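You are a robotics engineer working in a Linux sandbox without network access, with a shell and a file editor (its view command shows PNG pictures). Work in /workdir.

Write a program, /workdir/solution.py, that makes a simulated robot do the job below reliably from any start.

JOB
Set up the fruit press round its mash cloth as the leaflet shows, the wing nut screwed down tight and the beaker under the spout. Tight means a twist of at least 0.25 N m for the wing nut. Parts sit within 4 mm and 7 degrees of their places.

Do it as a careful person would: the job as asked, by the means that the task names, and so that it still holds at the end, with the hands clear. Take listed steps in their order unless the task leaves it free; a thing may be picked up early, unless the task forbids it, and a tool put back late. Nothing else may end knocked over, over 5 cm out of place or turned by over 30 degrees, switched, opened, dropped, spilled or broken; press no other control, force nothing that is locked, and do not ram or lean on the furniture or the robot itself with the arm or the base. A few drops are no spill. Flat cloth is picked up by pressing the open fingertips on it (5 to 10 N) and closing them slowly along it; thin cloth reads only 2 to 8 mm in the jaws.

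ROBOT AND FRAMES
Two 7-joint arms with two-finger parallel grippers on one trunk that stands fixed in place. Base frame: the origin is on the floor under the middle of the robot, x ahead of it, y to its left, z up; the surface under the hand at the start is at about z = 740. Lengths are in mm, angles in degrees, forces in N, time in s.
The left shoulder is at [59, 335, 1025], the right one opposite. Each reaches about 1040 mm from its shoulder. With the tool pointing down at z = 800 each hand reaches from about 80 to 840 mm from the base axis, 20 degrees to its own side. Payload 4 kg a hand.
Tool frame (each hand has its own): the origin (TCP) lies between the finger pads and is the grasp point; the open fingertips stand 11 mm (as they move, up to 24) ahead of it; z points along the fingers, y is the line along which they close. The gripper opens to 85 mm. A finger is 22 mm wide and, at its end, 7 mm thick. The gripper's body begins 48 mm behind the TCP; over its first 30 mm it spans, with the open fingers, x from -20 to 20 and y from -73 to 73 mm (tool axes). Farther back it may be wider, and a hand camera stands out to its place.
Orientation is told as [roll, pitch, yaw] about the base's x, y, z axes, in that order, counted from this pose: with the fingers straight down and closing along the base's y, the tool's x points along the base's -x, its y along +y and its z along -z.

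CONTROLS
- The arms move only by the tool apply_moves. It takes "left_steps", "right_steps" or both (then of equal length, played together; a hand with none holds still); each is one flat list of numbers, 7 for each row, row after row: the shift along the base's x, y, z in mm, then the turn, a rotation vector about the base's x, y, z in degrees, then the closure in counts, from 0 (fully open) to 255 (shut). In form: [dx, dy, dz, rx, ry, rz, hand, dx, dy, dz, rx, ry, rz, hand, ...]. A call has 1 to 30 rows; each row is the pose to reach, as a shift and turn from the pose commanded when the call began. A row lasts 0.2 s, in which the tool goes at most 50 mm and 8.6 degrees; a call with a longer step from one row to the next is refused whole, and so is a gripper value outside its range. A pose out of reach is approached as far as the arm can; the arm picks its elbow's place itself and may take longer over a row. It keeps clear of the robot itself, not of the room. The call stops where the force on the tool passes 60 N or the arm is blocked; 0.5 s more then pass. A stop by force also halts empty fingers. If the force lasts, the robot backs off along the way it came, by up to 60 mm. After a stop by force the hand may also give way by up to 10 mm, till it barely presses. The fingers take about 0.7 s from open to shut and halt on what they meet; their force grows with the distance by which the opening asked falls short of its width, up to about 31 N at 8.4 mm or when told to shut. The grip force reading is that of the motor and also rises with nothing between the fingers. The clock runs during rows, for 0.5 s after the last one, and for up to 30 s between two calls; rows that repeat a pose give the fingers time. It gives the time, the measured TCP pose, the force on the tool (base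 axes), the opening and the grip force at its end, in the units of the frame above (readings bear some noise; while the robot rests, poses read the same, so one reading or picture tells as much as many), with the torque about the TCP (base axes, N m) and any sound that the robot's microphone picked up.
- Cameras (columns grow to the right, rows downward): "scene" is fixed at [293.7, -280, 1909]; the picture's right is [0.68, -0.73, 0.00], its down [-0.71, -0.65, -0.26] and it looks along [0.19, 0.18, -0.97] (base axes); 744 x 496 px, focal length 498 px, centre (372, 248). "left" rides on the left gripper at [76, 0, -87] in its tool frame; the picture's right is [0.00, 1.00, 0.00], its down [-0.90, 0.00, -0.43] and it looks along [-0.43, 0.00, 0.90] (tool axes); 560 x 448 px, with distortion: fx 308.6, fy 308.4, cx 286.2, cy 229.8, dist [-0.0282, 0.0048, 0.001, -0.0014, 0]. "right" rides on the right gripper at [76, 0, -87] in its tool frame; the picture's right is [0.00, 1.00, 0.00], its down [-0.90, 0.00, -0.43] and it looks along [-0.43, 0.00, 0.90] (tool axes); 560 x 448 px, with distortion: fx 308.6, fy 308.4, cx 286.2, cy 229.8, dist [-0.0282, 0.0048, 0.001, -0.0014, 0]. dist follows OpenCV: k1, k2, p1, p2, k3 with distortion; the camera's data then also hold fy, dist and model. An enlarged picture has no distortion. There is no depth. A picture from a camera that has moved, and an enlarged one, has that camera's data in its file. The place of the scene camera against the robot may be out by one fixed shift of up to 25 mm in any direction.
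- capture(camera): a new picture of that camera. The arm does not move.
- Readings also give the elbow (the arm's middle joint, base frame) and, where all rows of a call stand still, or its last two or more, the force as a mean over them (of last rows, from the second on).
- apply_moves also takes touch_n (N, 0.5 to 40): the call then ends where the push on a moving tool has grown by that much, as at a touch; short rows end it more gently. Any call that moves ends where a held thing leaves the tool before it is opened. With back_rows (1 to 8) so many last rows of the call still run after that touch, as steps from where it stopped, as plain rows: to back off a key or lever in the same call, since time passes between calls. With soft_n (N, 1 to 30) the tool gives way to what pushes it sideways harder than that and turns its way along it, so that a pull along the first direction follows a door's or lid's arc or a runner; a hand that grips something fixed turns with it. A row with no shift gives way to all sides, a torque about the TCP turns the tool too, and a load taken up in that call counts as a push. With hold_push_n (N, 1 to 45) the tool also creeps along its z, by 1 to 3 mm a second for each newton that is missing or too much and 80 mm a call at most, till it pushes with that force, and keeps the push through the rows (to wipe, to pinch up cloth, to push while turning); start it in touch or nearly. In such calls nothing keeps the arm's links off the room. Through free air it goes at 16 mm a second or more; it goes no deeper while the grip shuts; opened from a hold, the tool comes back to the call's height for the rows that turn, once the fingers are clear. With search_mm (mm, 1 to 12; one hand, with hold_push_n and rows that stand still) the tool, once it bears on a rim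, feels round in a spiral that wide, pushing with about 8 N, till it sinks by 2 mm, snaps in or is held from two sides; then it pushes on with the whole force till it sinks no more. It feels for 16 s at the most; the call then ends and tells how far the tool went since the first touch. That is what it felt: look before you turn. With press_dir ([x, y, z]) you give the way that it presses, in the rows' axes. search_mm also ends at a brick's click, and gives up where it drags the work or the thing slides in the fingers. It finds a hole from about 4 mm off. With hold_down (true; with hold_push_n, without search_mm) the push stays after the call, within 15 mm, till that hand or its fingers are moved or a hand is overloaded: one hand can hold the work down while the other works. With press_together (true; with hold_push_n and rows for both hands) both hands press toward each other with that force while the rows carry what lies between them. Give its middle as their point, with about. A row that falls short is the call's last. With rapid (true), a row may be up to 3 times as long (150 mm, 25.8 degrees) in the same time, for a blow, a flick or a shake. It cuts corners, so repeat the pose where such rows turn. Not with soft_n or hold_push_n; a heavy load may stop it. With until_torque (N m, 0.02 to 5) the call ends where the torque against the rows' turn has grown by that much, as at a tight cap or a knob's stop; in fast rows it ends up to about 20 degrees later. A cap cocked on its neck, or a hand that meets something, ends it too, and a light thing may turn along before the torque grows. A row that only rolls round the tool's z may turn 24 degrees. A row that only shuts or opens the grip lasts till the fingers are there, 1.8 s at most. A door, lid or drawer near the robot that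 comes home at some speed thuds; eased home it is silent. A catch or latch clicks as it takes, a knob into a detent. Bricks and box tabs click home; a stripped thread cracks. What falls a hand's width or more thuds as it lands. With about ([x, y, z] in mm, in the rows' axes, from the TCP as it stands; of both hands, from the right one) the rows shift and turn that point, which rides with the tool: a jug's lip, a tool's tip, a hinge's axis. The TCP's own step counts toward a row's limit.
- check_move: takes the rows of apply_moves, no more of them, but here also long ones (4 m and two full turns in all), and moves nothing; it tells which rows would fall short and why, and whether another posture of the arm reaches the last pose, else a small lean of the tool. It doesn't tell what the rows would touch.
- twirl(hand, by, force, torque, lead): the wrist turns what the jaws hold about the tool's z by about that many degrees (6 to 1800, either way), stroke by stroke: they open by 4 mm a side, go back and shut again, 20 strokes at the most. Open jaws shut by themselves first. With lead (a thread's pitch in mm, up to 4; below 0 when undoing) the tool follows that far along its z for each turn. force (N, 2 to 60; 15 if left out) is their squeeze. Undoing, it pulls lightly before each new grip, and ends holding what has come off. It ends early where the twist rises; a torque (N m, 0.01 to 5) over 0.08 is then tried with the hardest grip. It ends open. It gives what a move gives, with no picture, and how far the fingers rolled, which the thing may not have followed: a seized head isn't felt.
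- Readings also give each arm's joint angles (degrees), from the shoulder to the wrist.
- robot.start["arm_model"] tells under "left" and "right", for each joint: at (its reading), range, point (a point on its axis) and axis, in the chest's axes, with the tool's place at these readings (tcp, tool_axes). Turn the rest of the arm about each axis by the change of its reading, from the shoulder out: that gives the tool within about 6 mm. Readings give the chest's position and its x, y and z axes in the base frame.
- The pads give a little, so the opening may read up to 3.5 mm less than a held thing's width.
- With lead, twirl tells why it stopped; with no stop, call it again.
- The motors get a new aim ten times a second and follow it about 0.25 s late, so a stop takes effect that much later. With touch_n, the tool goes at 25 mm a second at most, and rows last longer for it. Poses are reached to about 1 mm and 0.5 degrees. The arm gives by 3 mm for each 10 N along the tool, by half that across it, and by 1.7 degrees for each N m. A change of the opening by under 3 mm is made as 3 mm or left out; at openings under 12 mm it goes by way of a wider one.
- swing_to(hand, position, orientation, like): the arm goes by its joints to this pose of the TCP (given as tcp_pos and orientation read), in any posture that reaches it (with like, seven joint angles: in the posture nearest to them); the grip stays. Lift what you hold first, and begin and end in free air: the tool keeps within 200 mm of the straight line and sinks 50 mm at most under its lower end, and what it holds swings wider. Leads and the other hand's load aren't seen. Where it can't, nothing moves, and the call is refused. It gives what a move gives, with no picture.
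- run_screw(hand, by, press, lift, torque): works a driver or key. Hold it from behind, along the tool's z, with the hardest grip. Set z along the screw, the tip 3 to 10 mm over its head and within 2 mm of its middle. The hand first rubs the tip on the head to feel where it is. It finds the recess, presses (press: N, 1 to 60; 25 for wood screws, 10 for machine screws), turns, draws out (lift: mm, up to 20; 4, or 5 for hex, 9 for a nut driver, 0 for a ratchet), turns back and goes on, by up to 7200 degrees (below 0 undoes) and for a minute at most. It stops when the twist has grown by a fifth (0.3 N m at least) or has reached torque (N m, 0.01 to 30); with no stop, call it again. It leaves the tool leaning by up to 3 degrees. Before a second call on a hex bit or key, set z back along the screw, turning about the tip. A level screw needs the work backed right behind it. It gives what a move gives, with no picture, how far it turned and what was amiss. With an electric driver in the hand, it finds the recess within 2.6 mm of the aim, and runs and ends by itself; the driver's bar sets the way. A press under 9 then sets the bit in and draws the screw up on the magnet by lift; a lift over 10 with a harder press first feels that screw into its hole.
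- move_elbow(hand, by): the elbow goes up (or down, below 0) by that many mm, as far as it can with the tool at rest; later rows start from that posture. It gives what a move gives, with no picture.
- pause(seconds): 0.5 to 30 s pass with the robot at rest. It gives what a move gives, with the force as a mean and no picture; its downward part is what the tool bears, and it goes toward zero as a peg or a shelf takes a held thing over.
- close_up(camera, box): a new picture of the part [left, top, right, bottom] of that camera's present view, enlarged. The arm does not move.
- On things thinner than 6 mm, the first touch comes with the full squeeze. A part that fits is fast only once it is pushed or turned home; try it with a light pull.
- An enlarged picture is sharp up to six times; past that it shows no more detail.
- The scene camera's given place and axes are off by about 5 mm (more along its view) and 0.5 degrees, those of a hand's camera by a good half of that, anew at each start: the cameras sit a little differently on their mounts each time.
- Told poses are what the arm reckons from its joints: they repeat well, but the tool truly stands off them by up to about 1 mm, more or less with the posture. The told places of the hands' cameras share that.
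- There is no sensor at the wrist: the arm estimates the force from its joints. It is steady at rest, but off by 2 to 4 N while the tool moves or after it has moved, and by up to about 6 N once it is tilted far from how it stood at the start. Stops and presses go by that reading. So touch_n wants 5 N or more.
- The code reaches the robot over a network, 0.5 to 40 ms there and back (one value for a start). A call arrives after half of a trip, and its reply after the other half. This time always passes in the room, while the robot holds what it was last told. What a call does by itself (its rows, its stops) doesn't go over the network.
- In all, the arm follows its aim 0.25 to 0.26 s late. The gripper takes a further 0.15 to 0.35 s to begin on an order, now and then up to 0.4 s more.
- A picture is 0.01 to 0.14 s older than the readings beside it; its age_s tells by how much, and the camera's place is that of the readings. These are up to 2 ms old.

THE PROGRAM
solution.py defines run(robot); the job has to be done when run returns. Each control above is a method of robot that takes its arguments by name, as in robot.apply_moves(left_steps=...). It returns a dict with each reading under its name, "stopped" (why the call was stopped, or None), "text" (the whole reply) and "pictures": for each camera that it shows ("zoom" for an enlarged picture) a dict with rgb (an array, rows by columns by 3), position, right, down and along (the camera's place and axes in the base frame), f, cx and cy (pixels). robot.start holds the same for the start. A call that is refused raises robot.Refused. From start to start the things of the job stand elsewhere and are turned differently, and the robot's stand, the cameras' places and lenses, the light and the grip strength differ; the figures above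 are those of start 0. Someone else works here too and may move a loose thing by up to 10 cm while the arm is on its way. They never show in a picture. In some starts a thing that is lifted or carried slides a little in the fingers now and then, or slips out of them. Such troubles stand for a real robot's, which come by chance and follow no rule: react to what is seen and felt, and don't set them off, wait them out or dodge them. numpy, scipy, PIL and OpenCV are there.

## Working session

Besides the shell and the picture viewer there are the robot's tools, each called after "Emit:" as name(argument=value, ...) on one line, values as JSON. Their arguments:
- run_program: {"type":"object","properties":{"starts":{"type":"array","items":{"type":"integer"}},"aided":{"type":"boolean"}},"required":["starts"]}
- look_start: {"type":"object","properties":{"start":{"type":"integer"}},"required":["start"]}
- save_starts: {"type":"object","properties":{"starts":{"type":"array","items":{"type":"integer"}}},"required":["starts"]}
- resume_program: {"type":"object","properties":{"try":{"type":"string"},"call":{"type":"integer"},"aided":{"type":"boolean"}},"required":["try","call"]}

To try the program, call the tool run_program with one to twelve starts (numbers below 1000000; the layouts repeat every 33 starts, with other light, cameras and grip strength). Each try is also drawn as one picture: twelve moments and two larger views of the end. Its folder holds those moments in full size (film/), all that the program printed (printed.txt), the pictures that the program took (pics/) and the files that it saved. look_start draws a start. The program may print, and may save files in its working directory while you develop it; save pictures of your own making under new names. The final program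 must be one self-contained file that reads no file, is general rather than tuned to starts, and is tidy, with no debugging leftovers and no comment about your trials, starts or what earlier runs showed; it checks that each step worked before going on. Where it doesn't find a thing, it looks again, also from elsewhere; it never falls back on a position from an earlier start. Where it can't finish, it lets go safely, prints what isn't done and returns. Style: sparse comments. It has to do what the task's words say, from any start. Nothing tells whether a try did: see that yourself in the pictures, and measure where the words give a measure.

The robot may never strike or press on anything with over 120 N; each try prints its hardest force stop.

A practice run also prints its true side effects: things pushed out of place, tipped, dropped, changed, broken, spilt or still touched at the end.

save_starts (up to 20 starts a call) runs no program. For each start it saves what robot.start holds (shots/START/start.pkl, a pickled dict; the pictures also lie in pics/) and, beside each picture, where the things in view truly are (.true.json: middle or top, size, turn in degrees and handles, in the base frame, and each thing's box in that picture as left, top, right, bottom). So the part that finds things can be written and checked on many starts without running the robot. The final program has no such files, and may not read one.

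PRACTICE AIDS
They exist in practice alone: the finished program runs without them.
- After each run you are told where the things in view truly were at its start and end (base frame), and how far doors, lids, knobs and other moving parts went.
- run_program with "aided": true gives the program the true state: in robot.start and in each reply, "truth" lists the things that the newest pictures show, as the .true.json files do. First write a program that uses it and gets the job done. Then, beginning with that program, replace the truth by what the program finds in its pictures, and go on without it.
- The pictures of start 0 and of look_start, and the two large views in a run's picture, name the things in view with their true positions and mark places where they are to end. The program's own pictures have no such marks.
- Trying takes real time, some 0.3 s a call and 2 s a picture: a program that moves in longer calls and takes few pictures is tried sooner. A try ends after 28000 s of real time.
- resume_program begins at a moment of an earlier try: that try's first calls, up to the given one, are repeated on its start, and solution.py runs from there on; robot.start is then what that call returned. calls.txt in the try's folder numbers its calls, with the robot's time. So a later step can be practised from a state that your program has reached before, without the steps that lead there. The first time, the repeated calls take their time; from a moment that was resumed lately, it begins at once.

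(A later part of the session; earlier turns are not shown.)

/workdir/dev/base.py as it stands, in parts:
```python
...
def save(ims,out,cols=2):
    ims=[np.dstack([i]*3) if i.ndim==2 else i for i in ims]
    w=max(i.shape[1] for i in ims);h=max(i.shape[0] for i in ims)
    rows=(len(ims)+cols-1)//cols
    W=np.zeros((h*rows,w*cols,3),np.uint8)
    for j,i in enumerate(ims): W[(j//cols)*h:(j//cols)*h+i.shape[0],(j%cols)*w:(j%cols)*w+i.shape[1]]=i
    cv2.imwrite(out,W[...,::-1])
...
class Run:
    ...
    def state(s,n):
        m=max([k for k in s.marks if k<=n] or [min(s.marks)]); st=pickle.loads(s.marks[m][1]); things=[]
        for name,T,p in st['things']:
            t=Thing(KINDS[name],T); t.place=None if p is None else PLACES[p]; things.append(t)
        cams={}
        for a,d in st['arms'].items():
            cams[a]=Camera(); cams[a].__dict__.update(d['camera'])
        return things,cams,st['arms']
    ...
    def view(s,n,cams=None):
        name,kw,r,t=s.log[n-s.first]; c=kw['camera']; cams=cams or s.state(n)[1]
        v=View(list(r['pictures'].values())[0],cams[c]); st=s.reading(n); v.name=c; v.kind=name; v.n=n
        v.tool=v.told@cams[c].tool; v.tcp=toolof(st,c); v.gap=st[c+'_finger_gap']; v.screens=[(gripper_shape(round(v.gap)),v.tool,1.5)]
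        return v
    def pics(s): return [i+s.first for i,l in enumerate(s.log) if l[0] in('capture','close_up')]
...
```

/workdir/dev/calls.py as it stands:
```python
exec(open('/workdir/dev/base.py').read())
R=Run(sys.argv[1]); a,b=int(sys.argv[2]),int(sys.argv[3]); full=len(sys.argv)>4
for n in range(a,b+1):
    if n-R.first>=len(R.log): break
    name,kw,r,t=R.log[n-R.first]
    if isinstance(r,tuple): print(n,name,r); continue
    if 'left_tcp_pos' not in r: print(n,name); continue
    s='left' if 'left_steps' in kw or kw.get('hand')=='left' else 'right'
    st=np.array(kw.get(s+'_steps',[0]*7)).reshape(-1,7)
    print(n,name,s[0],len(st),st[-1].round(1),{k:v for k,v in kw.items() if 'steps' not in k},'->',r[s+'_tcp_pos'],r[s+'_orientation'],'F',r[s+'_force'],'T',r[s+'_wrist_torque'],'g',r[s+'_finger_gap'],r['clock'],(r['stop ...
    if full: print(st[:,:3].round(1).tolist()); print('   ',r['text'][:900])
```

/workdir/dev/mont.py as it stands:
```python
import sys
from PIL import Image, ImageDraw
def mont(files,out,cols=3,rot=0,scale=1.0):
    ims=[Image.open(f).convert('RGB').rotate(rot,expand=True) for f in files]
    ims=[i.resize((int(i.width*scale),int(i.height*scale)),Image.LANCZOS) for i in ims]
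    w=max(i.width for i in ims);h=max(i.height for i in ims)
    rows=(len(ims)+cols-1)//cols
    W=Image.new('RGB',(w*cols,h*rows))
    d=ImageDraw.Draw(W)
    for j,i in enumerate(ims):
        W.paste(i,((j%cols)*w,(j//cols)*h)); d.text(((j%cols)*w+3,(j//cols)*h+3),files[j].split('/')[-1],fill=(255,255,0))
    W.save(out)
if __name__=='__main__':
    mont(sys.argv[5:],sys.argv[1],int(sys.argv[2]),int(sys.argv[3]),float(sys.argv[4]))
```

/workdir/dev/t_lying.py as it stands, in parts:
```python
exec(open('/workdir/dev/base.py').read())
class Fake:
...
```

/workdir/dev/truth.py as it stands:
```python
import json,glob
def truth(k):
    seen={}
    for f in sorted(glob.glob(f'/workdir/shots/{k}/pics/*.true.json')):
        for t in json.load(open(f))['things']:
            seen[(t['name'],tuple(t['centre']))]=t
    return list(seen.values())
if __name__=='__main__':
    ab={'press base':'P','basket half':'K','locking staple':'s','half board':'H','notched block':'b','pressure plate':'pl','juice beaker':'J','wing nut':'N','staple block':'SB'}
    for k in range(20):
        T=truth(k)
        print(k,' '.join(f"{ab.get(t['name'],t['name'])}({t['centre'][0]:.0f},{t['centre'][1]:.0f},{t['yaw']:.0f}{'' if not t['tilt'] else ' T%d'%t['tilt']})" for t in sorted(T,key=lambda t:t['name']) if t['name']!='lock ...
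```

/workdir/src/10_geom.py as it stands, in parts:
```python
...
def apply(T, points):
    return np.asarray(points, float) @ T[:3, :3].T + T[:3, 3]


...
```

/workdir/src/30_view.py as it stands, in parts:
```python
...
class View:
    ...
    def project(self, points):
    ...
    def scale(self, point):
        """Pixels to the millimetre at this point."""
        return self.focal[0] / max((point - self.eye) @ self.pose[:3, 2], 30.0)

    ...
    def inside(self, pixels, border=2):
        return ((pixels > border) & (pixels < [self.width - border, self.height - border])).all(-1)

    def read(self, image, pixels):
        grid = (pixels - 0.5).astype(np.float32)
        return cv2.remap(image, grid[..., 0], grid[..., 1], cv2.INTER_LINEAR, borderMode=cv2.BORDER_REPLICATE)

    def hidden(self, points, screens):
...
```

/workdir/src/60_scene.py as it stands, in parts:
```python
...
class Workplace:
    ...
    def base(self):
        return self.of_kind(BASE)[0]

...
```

```bash
cd /workdir && for k in 9 19 3 12 18; do echo "--- $k"; grep -n "===\|SETBACK\|TEST DROP\|gone\|  staple \[" runs/027_start$k/notes.txt | cut -c1-130 | head -22; done; du -sh runs; df -h /workdir | tail -1
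```

```text
--- 9
63:[32] === basket half left cost 0.4 width 7 lean 24 clock 57.2
81:[50] === basket half left cost 0.9 width 7 lean 24 clock 113.2
87:[62] TEST DROP basket half at [705.42 336.77 916.07]
88:[62] SETBACK test drop
108:[75] === detour basket half left cost 3.5 width 7 lean 30 clock 155.2
123:[93] === basket half left cost 0.7 width 7 lean 24 clock 190.8
141:[112] === staple right cost 0.9 width 30 lean 16 clock 222.9
148:[128] TEST DROP staple at [ 677.21 -135.99  872.32]
149:[128] SETBACK test drop
193:[196] === staple right cost 0.7 width 30 lean 16 clock 367.3
213:[219] SETBACK no staple is in sight
255:[286] SETBACK no staple is in sight
297:[353] SETBACK no staple is in sight
338:[419] SETBACK no staple is in sight
380:[486] SETBACK no staple is in sight
422:[553] SETBACK no staple is in sight
463:[619] SETBACK no staple is in sight
505:[686] SETBACK no staple is in sight
546:[752] SETBACK no staple is in sight
588:[819] SETBACK no staple is in sight
630:[886] SETBACK no staple is in sight
671:[952] SETBACK no staple is in sight
--- 19
71:[33] === basket half left cost 0.6 width 7 lean 24 clock 71.8
89:[52] === basket half left cost 0.7 width 7 lean 24 clock 132.5
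108:[72] === staple right cost 0.6 width 30 lean 8 clock 167.0
115:[88] TEST DROP staple at [ 536.6  -147.97  885.39]
116:[88] SETBACK test drop
124:[95]   staple [ 521. -154.] 80 t90 e0.29 c-0.21 n1.5
125:[95]   staple [ 552. -163.] -108 t90 e0.31 c0.68 n2.0
128:[99] gone: staple [ 551.04 -162.29  743.  ] e0.19 c(np.float32(0.07743053), np.float32(2.0))
139:[117]   staple [ 534. -150.] -105 t90 e0.23 c-0.03 n2.5
140:[117]   staple [ 519. -148.] -110 t90 e0.25 c-0.09 n0.1
141:[117]   staple [ 533. -152.] -100 t90 e0.27 c-0.05 n2.2
142:[117]   staple [ 517. -149.] 86 t90 e0.33 c-0.09 n2.4
153:[135]   staple [ 539. -155.] -109 t90 e0.27 c0.09 n2.2
154:[135]   staple [ 522. -153.] 78 t90 e0.32 c0.00 n2.2
165:[153]   staple [ 516. -101.] 69 t90 e0.24 c-0.04 n1.5
167:[153] === staple right cost 0.6 width 30 lean 8 clock 311.7
187:[176] SETBACK no staple is in sight
195:[183]   staple [ 521. -152.] 81 t90 e0.25 c-0.23 n1.8
196:[183]   staple [ 518. -152.] 98 t90 e0.34 c-0.15 n1.3
199:[187]   staple [ 525. -147.] -95 t90 e0.32 c0.21 n0.4
200:[187]   staple [ 511. -150.] 94 t90 e0.33 c0.29 n0.6
211:[205]   staple [ 534. -151.] -95 t90 e0.28 c0.12 n2.9
--- 3
70:[34] === basket half left cost 0.4 width 7 lean 24 clock 61.3
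88:[52] === basket half left cost 0.5 width 7 lean 24 clock 116.4
106:[70] === staple right cost 0.5 width 30 lean 8 clock 144.1
113:[86] TEST DROP staple at [ 635.57 -150.54  847.61]
114:[86] SETBACK test drop
124:[95]   staple [ 646. -176.] -151 t90 e0.45 c0.00 n0.0
127:[99]   staple [ 629. -149.] 31 t90 e0.42 c0.53 n0.4
139:[118]   staple [ 632. -191.] -126 t90 e0.64 c0.00 n0.0
140:[118]   staple [ 641. -157.] 20 t90 e0.31 c0.52 n0.0
141:[118]   staple [ 640. -158.] 19 t90 e0.31 c0.41 n0.0
153:[137]   staple [ 651. -170.] -148 t90 e0.35 c0.33 n0.0
164:[155]   staple [ 645. -172.] -151 t90 e0.65 c0.77 n0.0
166:[155] === staple right cost 0.3 width 30 lean 8 clock 305.8
186:[178] SETBACK no staple is in sight
195:[187]   staple [ 647. -171.] -134 t90 e0.58 c0.00 n0.0
208:[209]   staple [ 646. -168.] -126 t90 e0.43 c0.65 n0.0
209:[209]   staple [ 638. -154.] 51 t90 e0.29 c-0.03 n0.0
210:[209]   staple [ 638. -153.] 51 t90 e0.29 c-0.00 n0.0
211:[209]   staple [ 637. -183.] -124 t90 e0.54 c0.00 n0.0
222:[227]   staple [ 638. -182.] -122 t90 e0.56 c0.00 n0.0
233:[245]   staple [ 646. -171.] -130 t90 e0.55 c0.88 n0.0
235:[245] SETBACK no staple is in sight
--- 12
67:[33] === basket half left cost 0.4 width 7 lean 24 clock 65.2
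85:[52] === basket half left cost 0.4 width 7 lean 24 clock 125.9
92:[65] TEST DROP basket half at [709.41 440.38 856.15]
93:[65] SETBACK test drop
113:[77] === detour basket half left cost 3.7 width 7 lean 30 clock 167.0
129:[96] === basket half left cost 0.4 width 7 lean 24 clock 203.4
148:[115] === staple right cost 0.7 width 30 lean 8 clock 237.3
155:[131] TEST DROP staple at [ 611.58 -206.96  938.39]
156:[131] SETBACK test drop
164:[138]   staple [ 687. -233.] 114 t90 e0.73 c0.86 n3.0
169:[143] === staple right cost 0.6 width 30 lean 8 clock 279.6
189:[166] === staple right cost 0.9 width 30 lean 16 clock 305.1
195:[181] TEST DROP staple at [524.13 -29.57 955.62]
196:[181] SETBACK test drop
239:[248] === detour staple right cost 1.7 width 30 lean 0 clock 445.9
253:[269] === staple right cost 6.3 width 30 lean 48 clock 489.2
273:[292] SETBACK no staple is in sight
314:[358] SETBACK no staple is in sight
356:[425] SETBACK no staple is in sight
397:[491] SETBACK no staple is in sight
439:[558] SETBACK no staple is in sight
480:[624] SETBACK no staple is in sight
--- 18
66:[33] === basket half left cost 0.4 width 7 lean 24 clock 59.8
84:[52] === basket half left cost 0.5 width 7 lean 24 clock 119.2
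90:[64] TEST DROP basket half at [725.13 111.65 835.86]
91:[64] SETBACK test drop
109:[76] === detour basket half left cost 3.4 width 7 lean 30 clock 158.4
124:[93] === basket half left cost 1.7 width 7 lean 24 clock 187.6
144:[115] === staple right cost 0.7 width 30 lean 8 clock 228.3
151:[131] TEST DROP staple at [ 671.74 -191.16  871.65]
152:[131] SETBACK test drop
160:[138]   staple [ 672. -195.] 97 t90 e0.42 c0.03 n1.2
173:[160]   staple [ 663. -191.] -92 t90 e0.38 c-0.07 n3.2
174:[160]   staple [ 679. -189.] -88 t90 e0.38 c0.36 n5.0
185:[178]   staple [ 673. -196.] 81 t90 e0.36 c0.07 n1.3
186:[178]   staple [ 672. -196.] 91 t90 e0.40 c0.12 n1.6
198:[196] === staple right cost 0.5 width 30 lean 8 clock 371.0
218:[219] SETBACK no staple is in sight
225:[226]   staple [ 673. -196.] 94 t90 e0.37 c-0.00 n0.7
238:[248]   staple [ 663. -190.] -93 t90 e0.35 c-0.07 n2.4
239:[248]   staple [ 681. -189.] -88 t90 e0.35 c0.36 n3.8
251:[267]   staple [ 672. -187.] 105 t90 e0.35 c0.19 n1.2
252:[267]   staple [ 673. -187.] 106 t90 e0.35 c0.20 n1.2
253:[267]   staple [ 688. -198.] -101 t90 e0.47 c-0.07 n1.6
7.9G	runs
/dev/vda        252G  9.4G   72G  12% /
```

```bash
cd /workdir && sed -n 226,249p runs/027_start10/notes.txt | cut -c1-170; cat dev/sk.py; ls runs/027_start10 | grep "sk_2[2-5]"
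```

```text
[224] VERIFY staple 1.8 mm 5.1 deg e0.63/0.64
[225]     go right [24.0, 32.3, 16.5, 69.0, -3.6, 73.4, -39.5] 425.7
[227]     go right [3.0, 33.1, -8.6, 67.3, -2.1, 74.4, 50.6] 429.3
[228] MARK step
[228] === staple right cost 0.5 width 30 lean 8 clock 429.3
[229]     go right [16.7, 41.1, 9.1, 87.0, -7.5, 44.6, 0.5] 432.3
[231] confirm staple [-8.81  5.36  0.05  0.   -0.01 -0.04] e0.41 c0.80
[234]   gripped None gap 29.5 of 30 force [-0.6 -0.2  3.2] off [ 0.18 -0.37  0.15 -0.16  0.02 -0.31]
[236]   grasp [-0.53  0.03 -0.19  0.09 -0.35 -0.15] e0.43
[240]   hold [-0.58  0.05 -0.22  0.06 -0.35 -0.17] e0.33/0.37/0.26 gap 29.5 f [0.5 2.4 0.5]
[241]     go right [35.4, 41.8, 13.0, 57.5, -5.0, 74.2, -25.5] 444.4
[243]   hold [-0.55  0.1  -0.2  -0.02 -0.33 -0.2 ] e0.34/0.33/0.40 gap 29.5 f [1.  1.3 2.2]
[243]   assembly [ 0.17 -0.14  0.01 -0.01 -0.02 -0.03] e0.64
[243]   lugs [ 10.71  76.58 162.   -10.69  74.43 162.  ]
[246]   hold [-0.55  0.14 -0.21 -0.08 -0.35 -0.23] e0.36/0.42/0.51 gap 29.5 f [2.4 1.3 4.3]
[246]   assembly [-0.11 -0.17 -0.03  0.01 -0.03 -0.  ] e0.66
[246]   lugs [ 10.6   76.57 162.    -9.94  74.42 162.  ]
[246]   line up [ 0.08 -0.52  0.1   0.04  0.    0.16] lag [-0.56  0.06 -0.15  0.02  0.01 -0.1 ]
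[246] MARK lower
[247]   lowered:  left -0.6 force [1.  0.4 4.6] lag [ 0.67  0.18  0.35 -0.01 -0.09  0.14]
[248]   let go: gap 36.4 force [0.3 0.5 4.2] way [-8.46 -0.5  57.38]
[251]   assembly [-0.14 -0.11  0.06  0.01 -0.07  0.07] e0.64
[251] VERIFY staple 1.5 mm 0.7 deg e0.36/0.33
[251] MARK step
import sys,glob
sys.path.insert(0,'/workdir/dev')
from mont import mont
run=sorted(glob.glob(f'/workdir/runs/{sys.argv[1]}*'))[0]
fs=[f for a in sys.argv[3:] for f in sorted(glob.glob(f'{run}/sk_{a}*'))]
n=len(fs); cols=1 if n==1 else 2 if n<=4 else 3 if n<=9 else 4
mont(fs,'/tmp/a.png',cols,0,float(sys.argv[2]))
sk_224_verify0.jpg
sk_224_verify1.jpg
sk_224_verify2.jpg
sk_231_confirm0.jpg
sk_231_confirm1.jpg
sk_243_sight0.jpg
sk_243_sight1.jpg
sk_246_sight0.jpg
sk_246_sight1.jpg
sk_251_verify0.jpg
sk_251_verify1.jpg
sk_253_confirm0.jpg
```

```bash
cd /workdir && python dev/sk.py 027_start10 0.62 231 246 251
```

```text
(no output)
```

View /tmp/a.png

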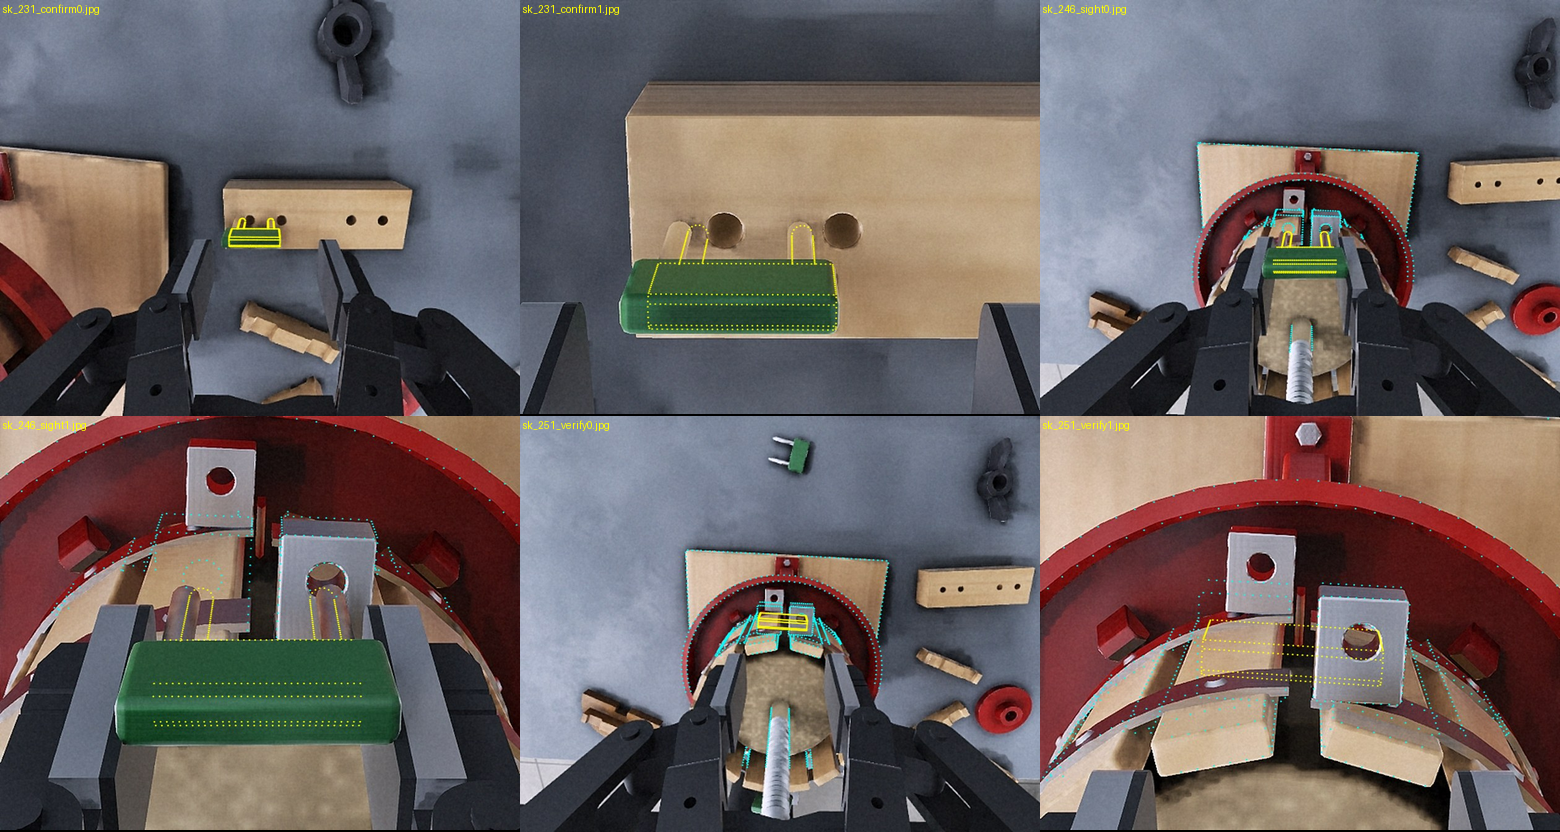

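```bash
cd /workdir && cat > dev/t_where.py <<'E'
# crops round a true place from the pictures after a given call
exec(open('/workdir/dev/base.py').read())
ims=[]
for a in sys.argv[1:]:
    r,n0,name=a.split(':'); R=Run(r); n0=int(n0); got=0
    for n in [n for n in R.pics() if n>n0][:14]:
        v=R.view(n); tr=[t for t in R.log[n][2].get('truth',[]) if name in t['name']]
        things=R.state(n)[0]
        tr=[t for t in tr if not any(name.split()[-1] in o.kind.name and np.linalg.norm(apply(o.pose,o.shape.middle)-t['centre'])<6 and (o.place or 1) for o in things if abs(apply(o.pose,o.shape.middle)[2]-t['centre'][2])<3)]
        for t in tr[:1]:
            c=np.array(t['centre']); p=v.project(c); h=int(55*v.scale(c))
            if v.inside(p,15) and got<3 and not v.hidden(c[None],v.screens)[0]:
                im=cv2.getRectSubPix(v.rgb,(2*h,2*h),tuple(map(float,p))); im=cv2.resize(im,(260,260),interpolation=cv2.INTER_CUBIC)
                cv2.putText(im,f'{r[-7:]} {n} {c.round()}',(2,12),0,.38,(255,255,0)); ims.append(im); got+=1
    del R
save(ims,'/tmp/a.png',6)
E
ls runs/027_start12 runs/027_start18 | grep -v "^sk_" ; python dev/t_where.py 027_start9:128:staple 027_start19:88:staple 027_start3:86:staple 027_start10:535:nut
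```

```text
runs/027_start12:
notes.txt
pics
printed.txt
solution.py

runs/027_start18:
notes.txt
pics
printed.txt
solution.py
```

View /tmp/a.png

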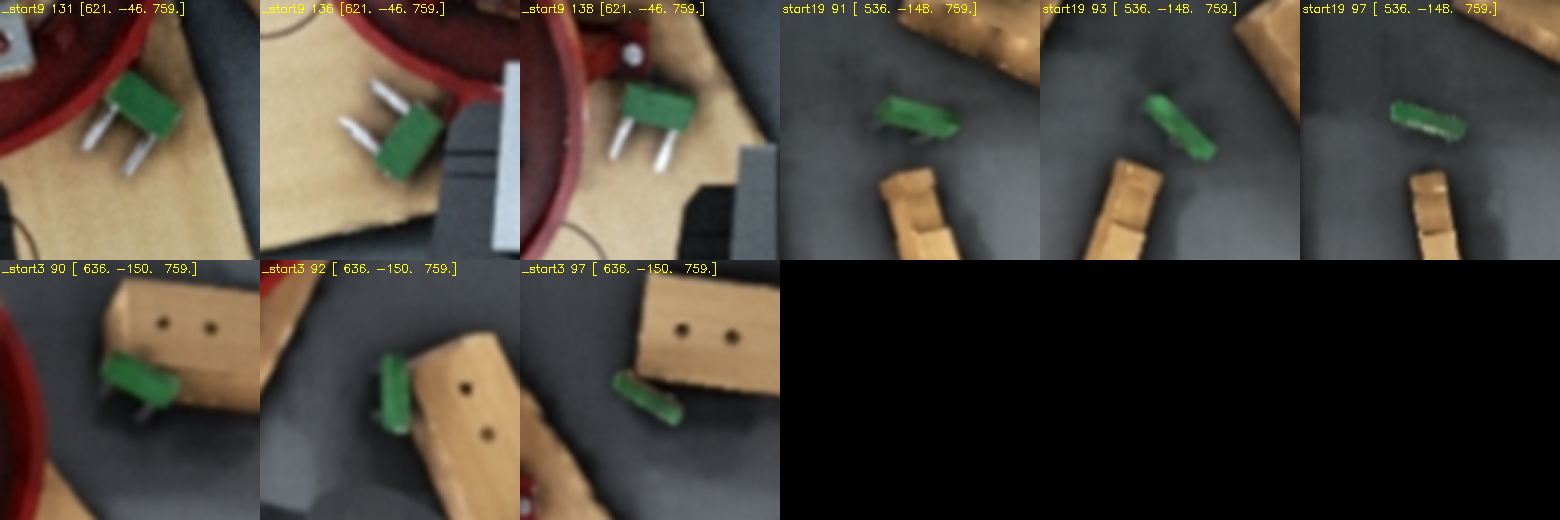

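```bash
cd /workdir && python - <<'E'
import glob,re,numpy as np
for d in sorted(glob.glob('runs/02[4-7]*')):
    last=None;k=0;name='';ev=[];n=0
    for l in open(d+'/notes.txt'):
        if '===' in l: name=' '.join(l.split()[2:4])
        m=re.search(r'(grasp|hold) \[(.*?)\]',l)
        if m:
            v=np.array([float(x) for x in m[2].split()])
            if m[1]=='grasp': k=0;n+=1
            else:
                k+=1
                if np.linalg.norm((v-last)[:3])>1.6: ev.append(f'{name}#{k}:{np.linalg.norm((v-last)[:3]):.1f}')
            last=v
    if n: print(d[5:],n,ev)
E
grep -n "SETBACK the arm" -B9 runs/027_start10/notes.txt | cut -c1-160; python dev/calls.py 027_start10 420 425 | cut -c1-260
```

```text
024_start1 4 []
024_start11 14 ['beaker right#2:5.1']
024_start16 5 []
024_start3 13 []
024_start4 13 []
024_start5 13 []
025_start13 13 []
025_start14 13 []
025_start15 13 ['lower block#2:3.0']
025_start17 13 []
025_start7 13 []
026_start0 13 ['wing nut#2:2.5']
026_start1 13 []
026_start16 14 []
026_start2 13 []
026_start6 14 ['basket half#2:3.8', 'staple left#3:2.1', 'beaker left#2:3.7']
026_start8 13 []
027_start10 25 []
027_start12 11 []
027_start18 6 []
027_start19 8 ['staple right#1:6.0', 'staple right#1:7.1']
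027_start3 4 []
027_start9 6 []
404-[414] MARK step
405-[414] === detour notched block right cost 5.6 width 80 lean 30 clock 751.5
406-[415]     go right [0.3, 55.5, -34.6, 85.3, 26.6, 79.4, -16.7] 757.1
407-[416] elbow 31 [12.4, 50.5, -11.9, 86.0, 11.4, 74.8, -2.6] [-0.33  0.06 -0.39 -0.11 -0.17 -0.19] 758.7
408-[417] confirm notched block [-1.02 -0.42  0.02 -0.   -0.   -0.03] e0.85 c0.93
409-[420]   gripped None gap 79.9 of 80 force [-0.2 -0.2  1.1] off [ 0.6  -0.07  0.69  0.04 -0.1  -0.14]
410-[421]   grasp [-0.18  0.02  0.03  0.06  0.28 -0.07] e0.81
411-[424]   hold [-0.21  0.02  0.01  0.06  0.3  -0.08] e0.83/0.84/0.85 gap 79.9 f [-1.7  1.5 -1.4]
412-[425]     go right [95.5, 66.6, 37.2, 68.6, 36.6, 45.7, -107.4] 774.0
413:[425] SETBACK the arm was stopped: stopped in row 30 (right hand): the held thing left the tool; the commanded pose is now the measured one
420 apply_moves r 2 [  0.   0.   0.   0.   0.   0. 255.] {} -> [430.9, -219.1, 759.4] [0.1, -29.9, -154.2] F [-0.2, -0.2, 1.1] T [-0.07, 0.05, 0.33] g 79.9 764.0 
421 capture
422 apply_moves r 6 [  0.   0.  25.   0.   0.   0. 255.] {'touch_n': 12} -> [430.0, -219.4, 783.8] [0.1, -29.9, -154.2] F [-1.9, -1.2, 0.0] T [-0.01, -0.14, -0.11] g 79.9 765.8 
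423 apply_moves r 3 [  0.   0.  20.   0.   0.   0. 255.] {} -> [430.0, -219.3, 803.8] [0.1, -29.9, -154.2] F [-1.7, 1.5, -1.4] T [-0.41, -0.07, 0.09] g 79.9 766.9 
424 capture
425 apply_moves r 30 [ 18.1 489.1  56.3  20.3 -88.  -20.4 255. ] {} -> [448.5, 269.9, 860.1] [0.1, 59.8, 179.8] F [0.0, 0.7, 5.3] T [-0.22, 0.64, -0.06] g 69.1 774.0 stopped in row 30 (right hand)
```

```bash
cd /workdir && grep -n "TEST DROP wing" -A32 runs/027_start10/notes.txt | grep -v " go " | cut -c1-150
```

```text
564:[596] TEST DROP wing nut at [ 671.56 -189.95  864.53]
565-[596] SETBACK test drop
566-[596] MARK recover
570-[603]   assembly [ 0.33  0.17  0.06 -0.07  0.06 -0.09] e0.63
571-[603] VERIFY pressure plate 0.6 mm 0.1 deg e0.82/0.82
572-[603]   wing nut [ 681. -223.] -122 t93 e0.45 c0.37 n1.8
573-[603]   wing nut [ 680. -224.] -130 t91 e0.53 c0.45 n1.8
574-[603]   wing nut [ 501. -667.] -77 t90 e0.72 c0.78 n0.2
575-[603]   wing nut [ 681. -223.] -128 t92 e0.53 c0.44 n1.8
576-[603]   wing nut [ 682. -219.] -121 t131 e0.39 c0.40 n1.9
577-[603]   wing nut [ 648. -232.] 57 t0 e0.40 c0.15 n0.7
578-[603]   wing nut [ 453. -669.] 81 t90 e0.62 c0.37 n0.7
579-[603]   wing nut [ 484. -679.] 126 t0 e0.64 c0.69 n0.2
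580-[603]   wing nut [ 682. -192.] 59 t0 e0.28 c0.31 n2.0
581-[603]   wing nut [ 501. -650.] -14 t89 e0.53 c0.63 n0.2
582-[603]   wing nut [ 495. -656.] 10 t131 e0.62 c0.54 n0.1
585-[607] MARK step
586-[607] SETBACK the wing nut cannot be brought to its place
587-[607] MARK recover
591-[614]   assembly [ 0.34  0.04  0.26 -0.04  0.06 -0.05] e0.64
592-[614] VERIFY pressure plate 0.6 mm 0.2 deg e0.80/0.80
```

```bash
cd /workdir && python - <<'E'
import glob,re,numpy as np,collections
S=collections.defaultdict(list)
for d in sorted(glob.glob('runs/02[5-6]*'))+['runs/024_start%d'%k for k in (3,4,5,11)]:
    name=''
    for l in open(d+'/notes.txt'):
        if '===' in l: name=l.split()[2].replace('upper','block').replace('lower','block')
        m=re.search(r'VERIFY (\w+).* (\S+) mm (\S+) deg e(\S+)/(\S+)',l)
        if m:
            k=m[1].replace('upper','block').replace('lower','block')
            S['verify',k].append(max(float(m[4]),float(m[5])));S['mm',k].append(-float(m[2]));S['deg',k].append(-float(m[3]))
        m=re.search(r'confirm (\w+).* e(\S+) c(\S+)',l)
        if m: S['confirm e',m[1]].append(float(m[2])); S['confirm c',m[1]].append(float(m[3]))
        m=re.search(r'grasp .* e(\S+)',l)
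        if m: S['grasp',name].append(float(m[1]))
        m=re.search(r'hold .* e(\S+) gap',l)
        if m: S['hold',name].append(max(map(float,m[1].split('/'))))
for k in sorted(S): v=np.sort(S[k]); print(k,len(v),v[:4],np.median(v).round(2))
E
```

```text
('confirm c', 'basket') 30 [0.69 0.7  0.71 0.77] 0.84
('confirm c', 'beaker') 16 [0.   0.79 0.8  0.8 ] 0.83
('confirm c', 'half') 33 [0.96 0.96 0.96 0.97] 0.97
('confirm c', 'notched') 62 [0.38 0.92 0.93 0.95] 0.97
('confirm c', 'pressure') 15 [0.96 0.96 0.96 0.96] 0.97
('confirm c', 'staple') 30 [0.43 0.45 0.47 0.48] 0.52
('confirm c', 'wing') 15 [0.2  0.37 0.46 0.46] 0.55
('confirm e', 'basket') 30 [0.64 0.67 0.69 0.69] 0.8
('confirm e', 'beaker') 16 [0.84 0.87 0.88 0.9 ] 0.92
('confirm e', 'half') 33 [0.8  0.82 0.82 0.83] 0.87
('confirm e', 'notched') 62 [0.31 0.72 0.73 0.73] 0.85
('confirm e', 'pressure') 15 [0.84 0.86 0.87 0.87] 0.91
('confirm e', 'staple') 30 [0.58 0.58 0.59 0.6 ] 0.64
('confirm e', 'wing') 15 [0.47 0.5  0.52 0.52] 0.56
('deg', 'basket') 30 [-0.9 -0.8 -0.6 -0.5] -0.2
('deg', 'beaker') 17 [-6.  -0.1 -0.  -0. ] 0.0
('deg', 'block') 60 [-0.7 -0.5 -0.4 -0.4] -0.2
('deg', 'half') 36 [-0.9 -0.8 -0.5 -0.5] -0.1
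('deg', 'pressure') 15 [-0.1 -0.  -0.  -0. ] 0.0
('deg', 'staple') 30 [-2.  -1.8 -1.7 -1.2] -0.5
('deg', 'wing') 16 [-1.6 -0.  -0.  -0. ] 0.0
('grasp', 'basket') 30 [0.59 0.63 0.66 0.68] 0.76
('grasp', 'beaker') 16 [0.77 0.82 0.92 0.92] 0.94
('grasp', 'block') 61 [0.67 0.68 0.7  0.71] 0.82
('grasp', 'detour') 1 [0.78] 0.78
('grasp', 'half') 30 [0.76 0.79 0.81 0.81] 0.86
('grasp', 'pressure') 15 [0.69 0.69 0.71 0.74] 0.82
('grasp', 'staple') 30 [0.58 0.58 0.62 0.64] 0.7
('grasp', 'wing') 15 [0.47 0.47 0.5  0.53] 0.58
('hold', 'basket') 90 [0.58 0.62 0.63 0.64] 0.75
('hold', 'beaker') 49 [0.38 0.8  0.82 0.82] 0.93
('hold', 'block') 180 [0.62 0.65 0.68 0.69] 0.79
('hold', 'detour') 3 [0.78 0.81 0.83] 0.81
('hold', 'half') 90 [0.7  0.72 0.73 0.74] 0.81
('hold', 'pressure') 45 [0.72 0.73 0.73 0.73] 0.79
('hold', 'staple') 91 [0.53 0.53 0.55 0.58] 0.7
('hold', 'wing') 45 [0.6  0.62 0.63 0.63] 0.68
('mm', 'basket') 30 [-1.2 -1.1 -1.1 -1.1] -0.6
('mm', 'beaker') 17 [-3.6 -2.3 -1.8 -1.3] -0.7
('mm', 'block') 60 [-0.9 -0.9 -0.8 -0.8] -0.4
('mm', 'half') 36 [-1.6 -1.4 -1.2 -1.2] -0.75
('mm', 'pressure') 15 [-1.1 -0.9 -0.7 -0.7] -0.5
('mm', 'staple') 30 [-1.3 -1.2 -1.1 -0.9] -0.65
('mm', 'wing') 16 [-1.3 -0.6 -0.5 -0.5] -0.35
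('verify', 'basket') 30 [0.68 0.68 0.68 0.68] 0.74
('verify', 'beaker') 17 [0.19 0.39 0.83 0.84] 0.91
('verify', 'block') 60 [0.73 0.74 0.76 0.76] 0.83
('verify', 'half') 36 [0.45 0.61 0.64 0.65] 0.73
('verify', 'pressure') 15 [0.79 0.8  0.8  0.81] 0.86
('verify', 'staple') 30 [0.55 0.56 0.56 0.58] 0.63
('verify', 'wing') 16 [0.66 0.67 0.67 0.69] 0.72
```

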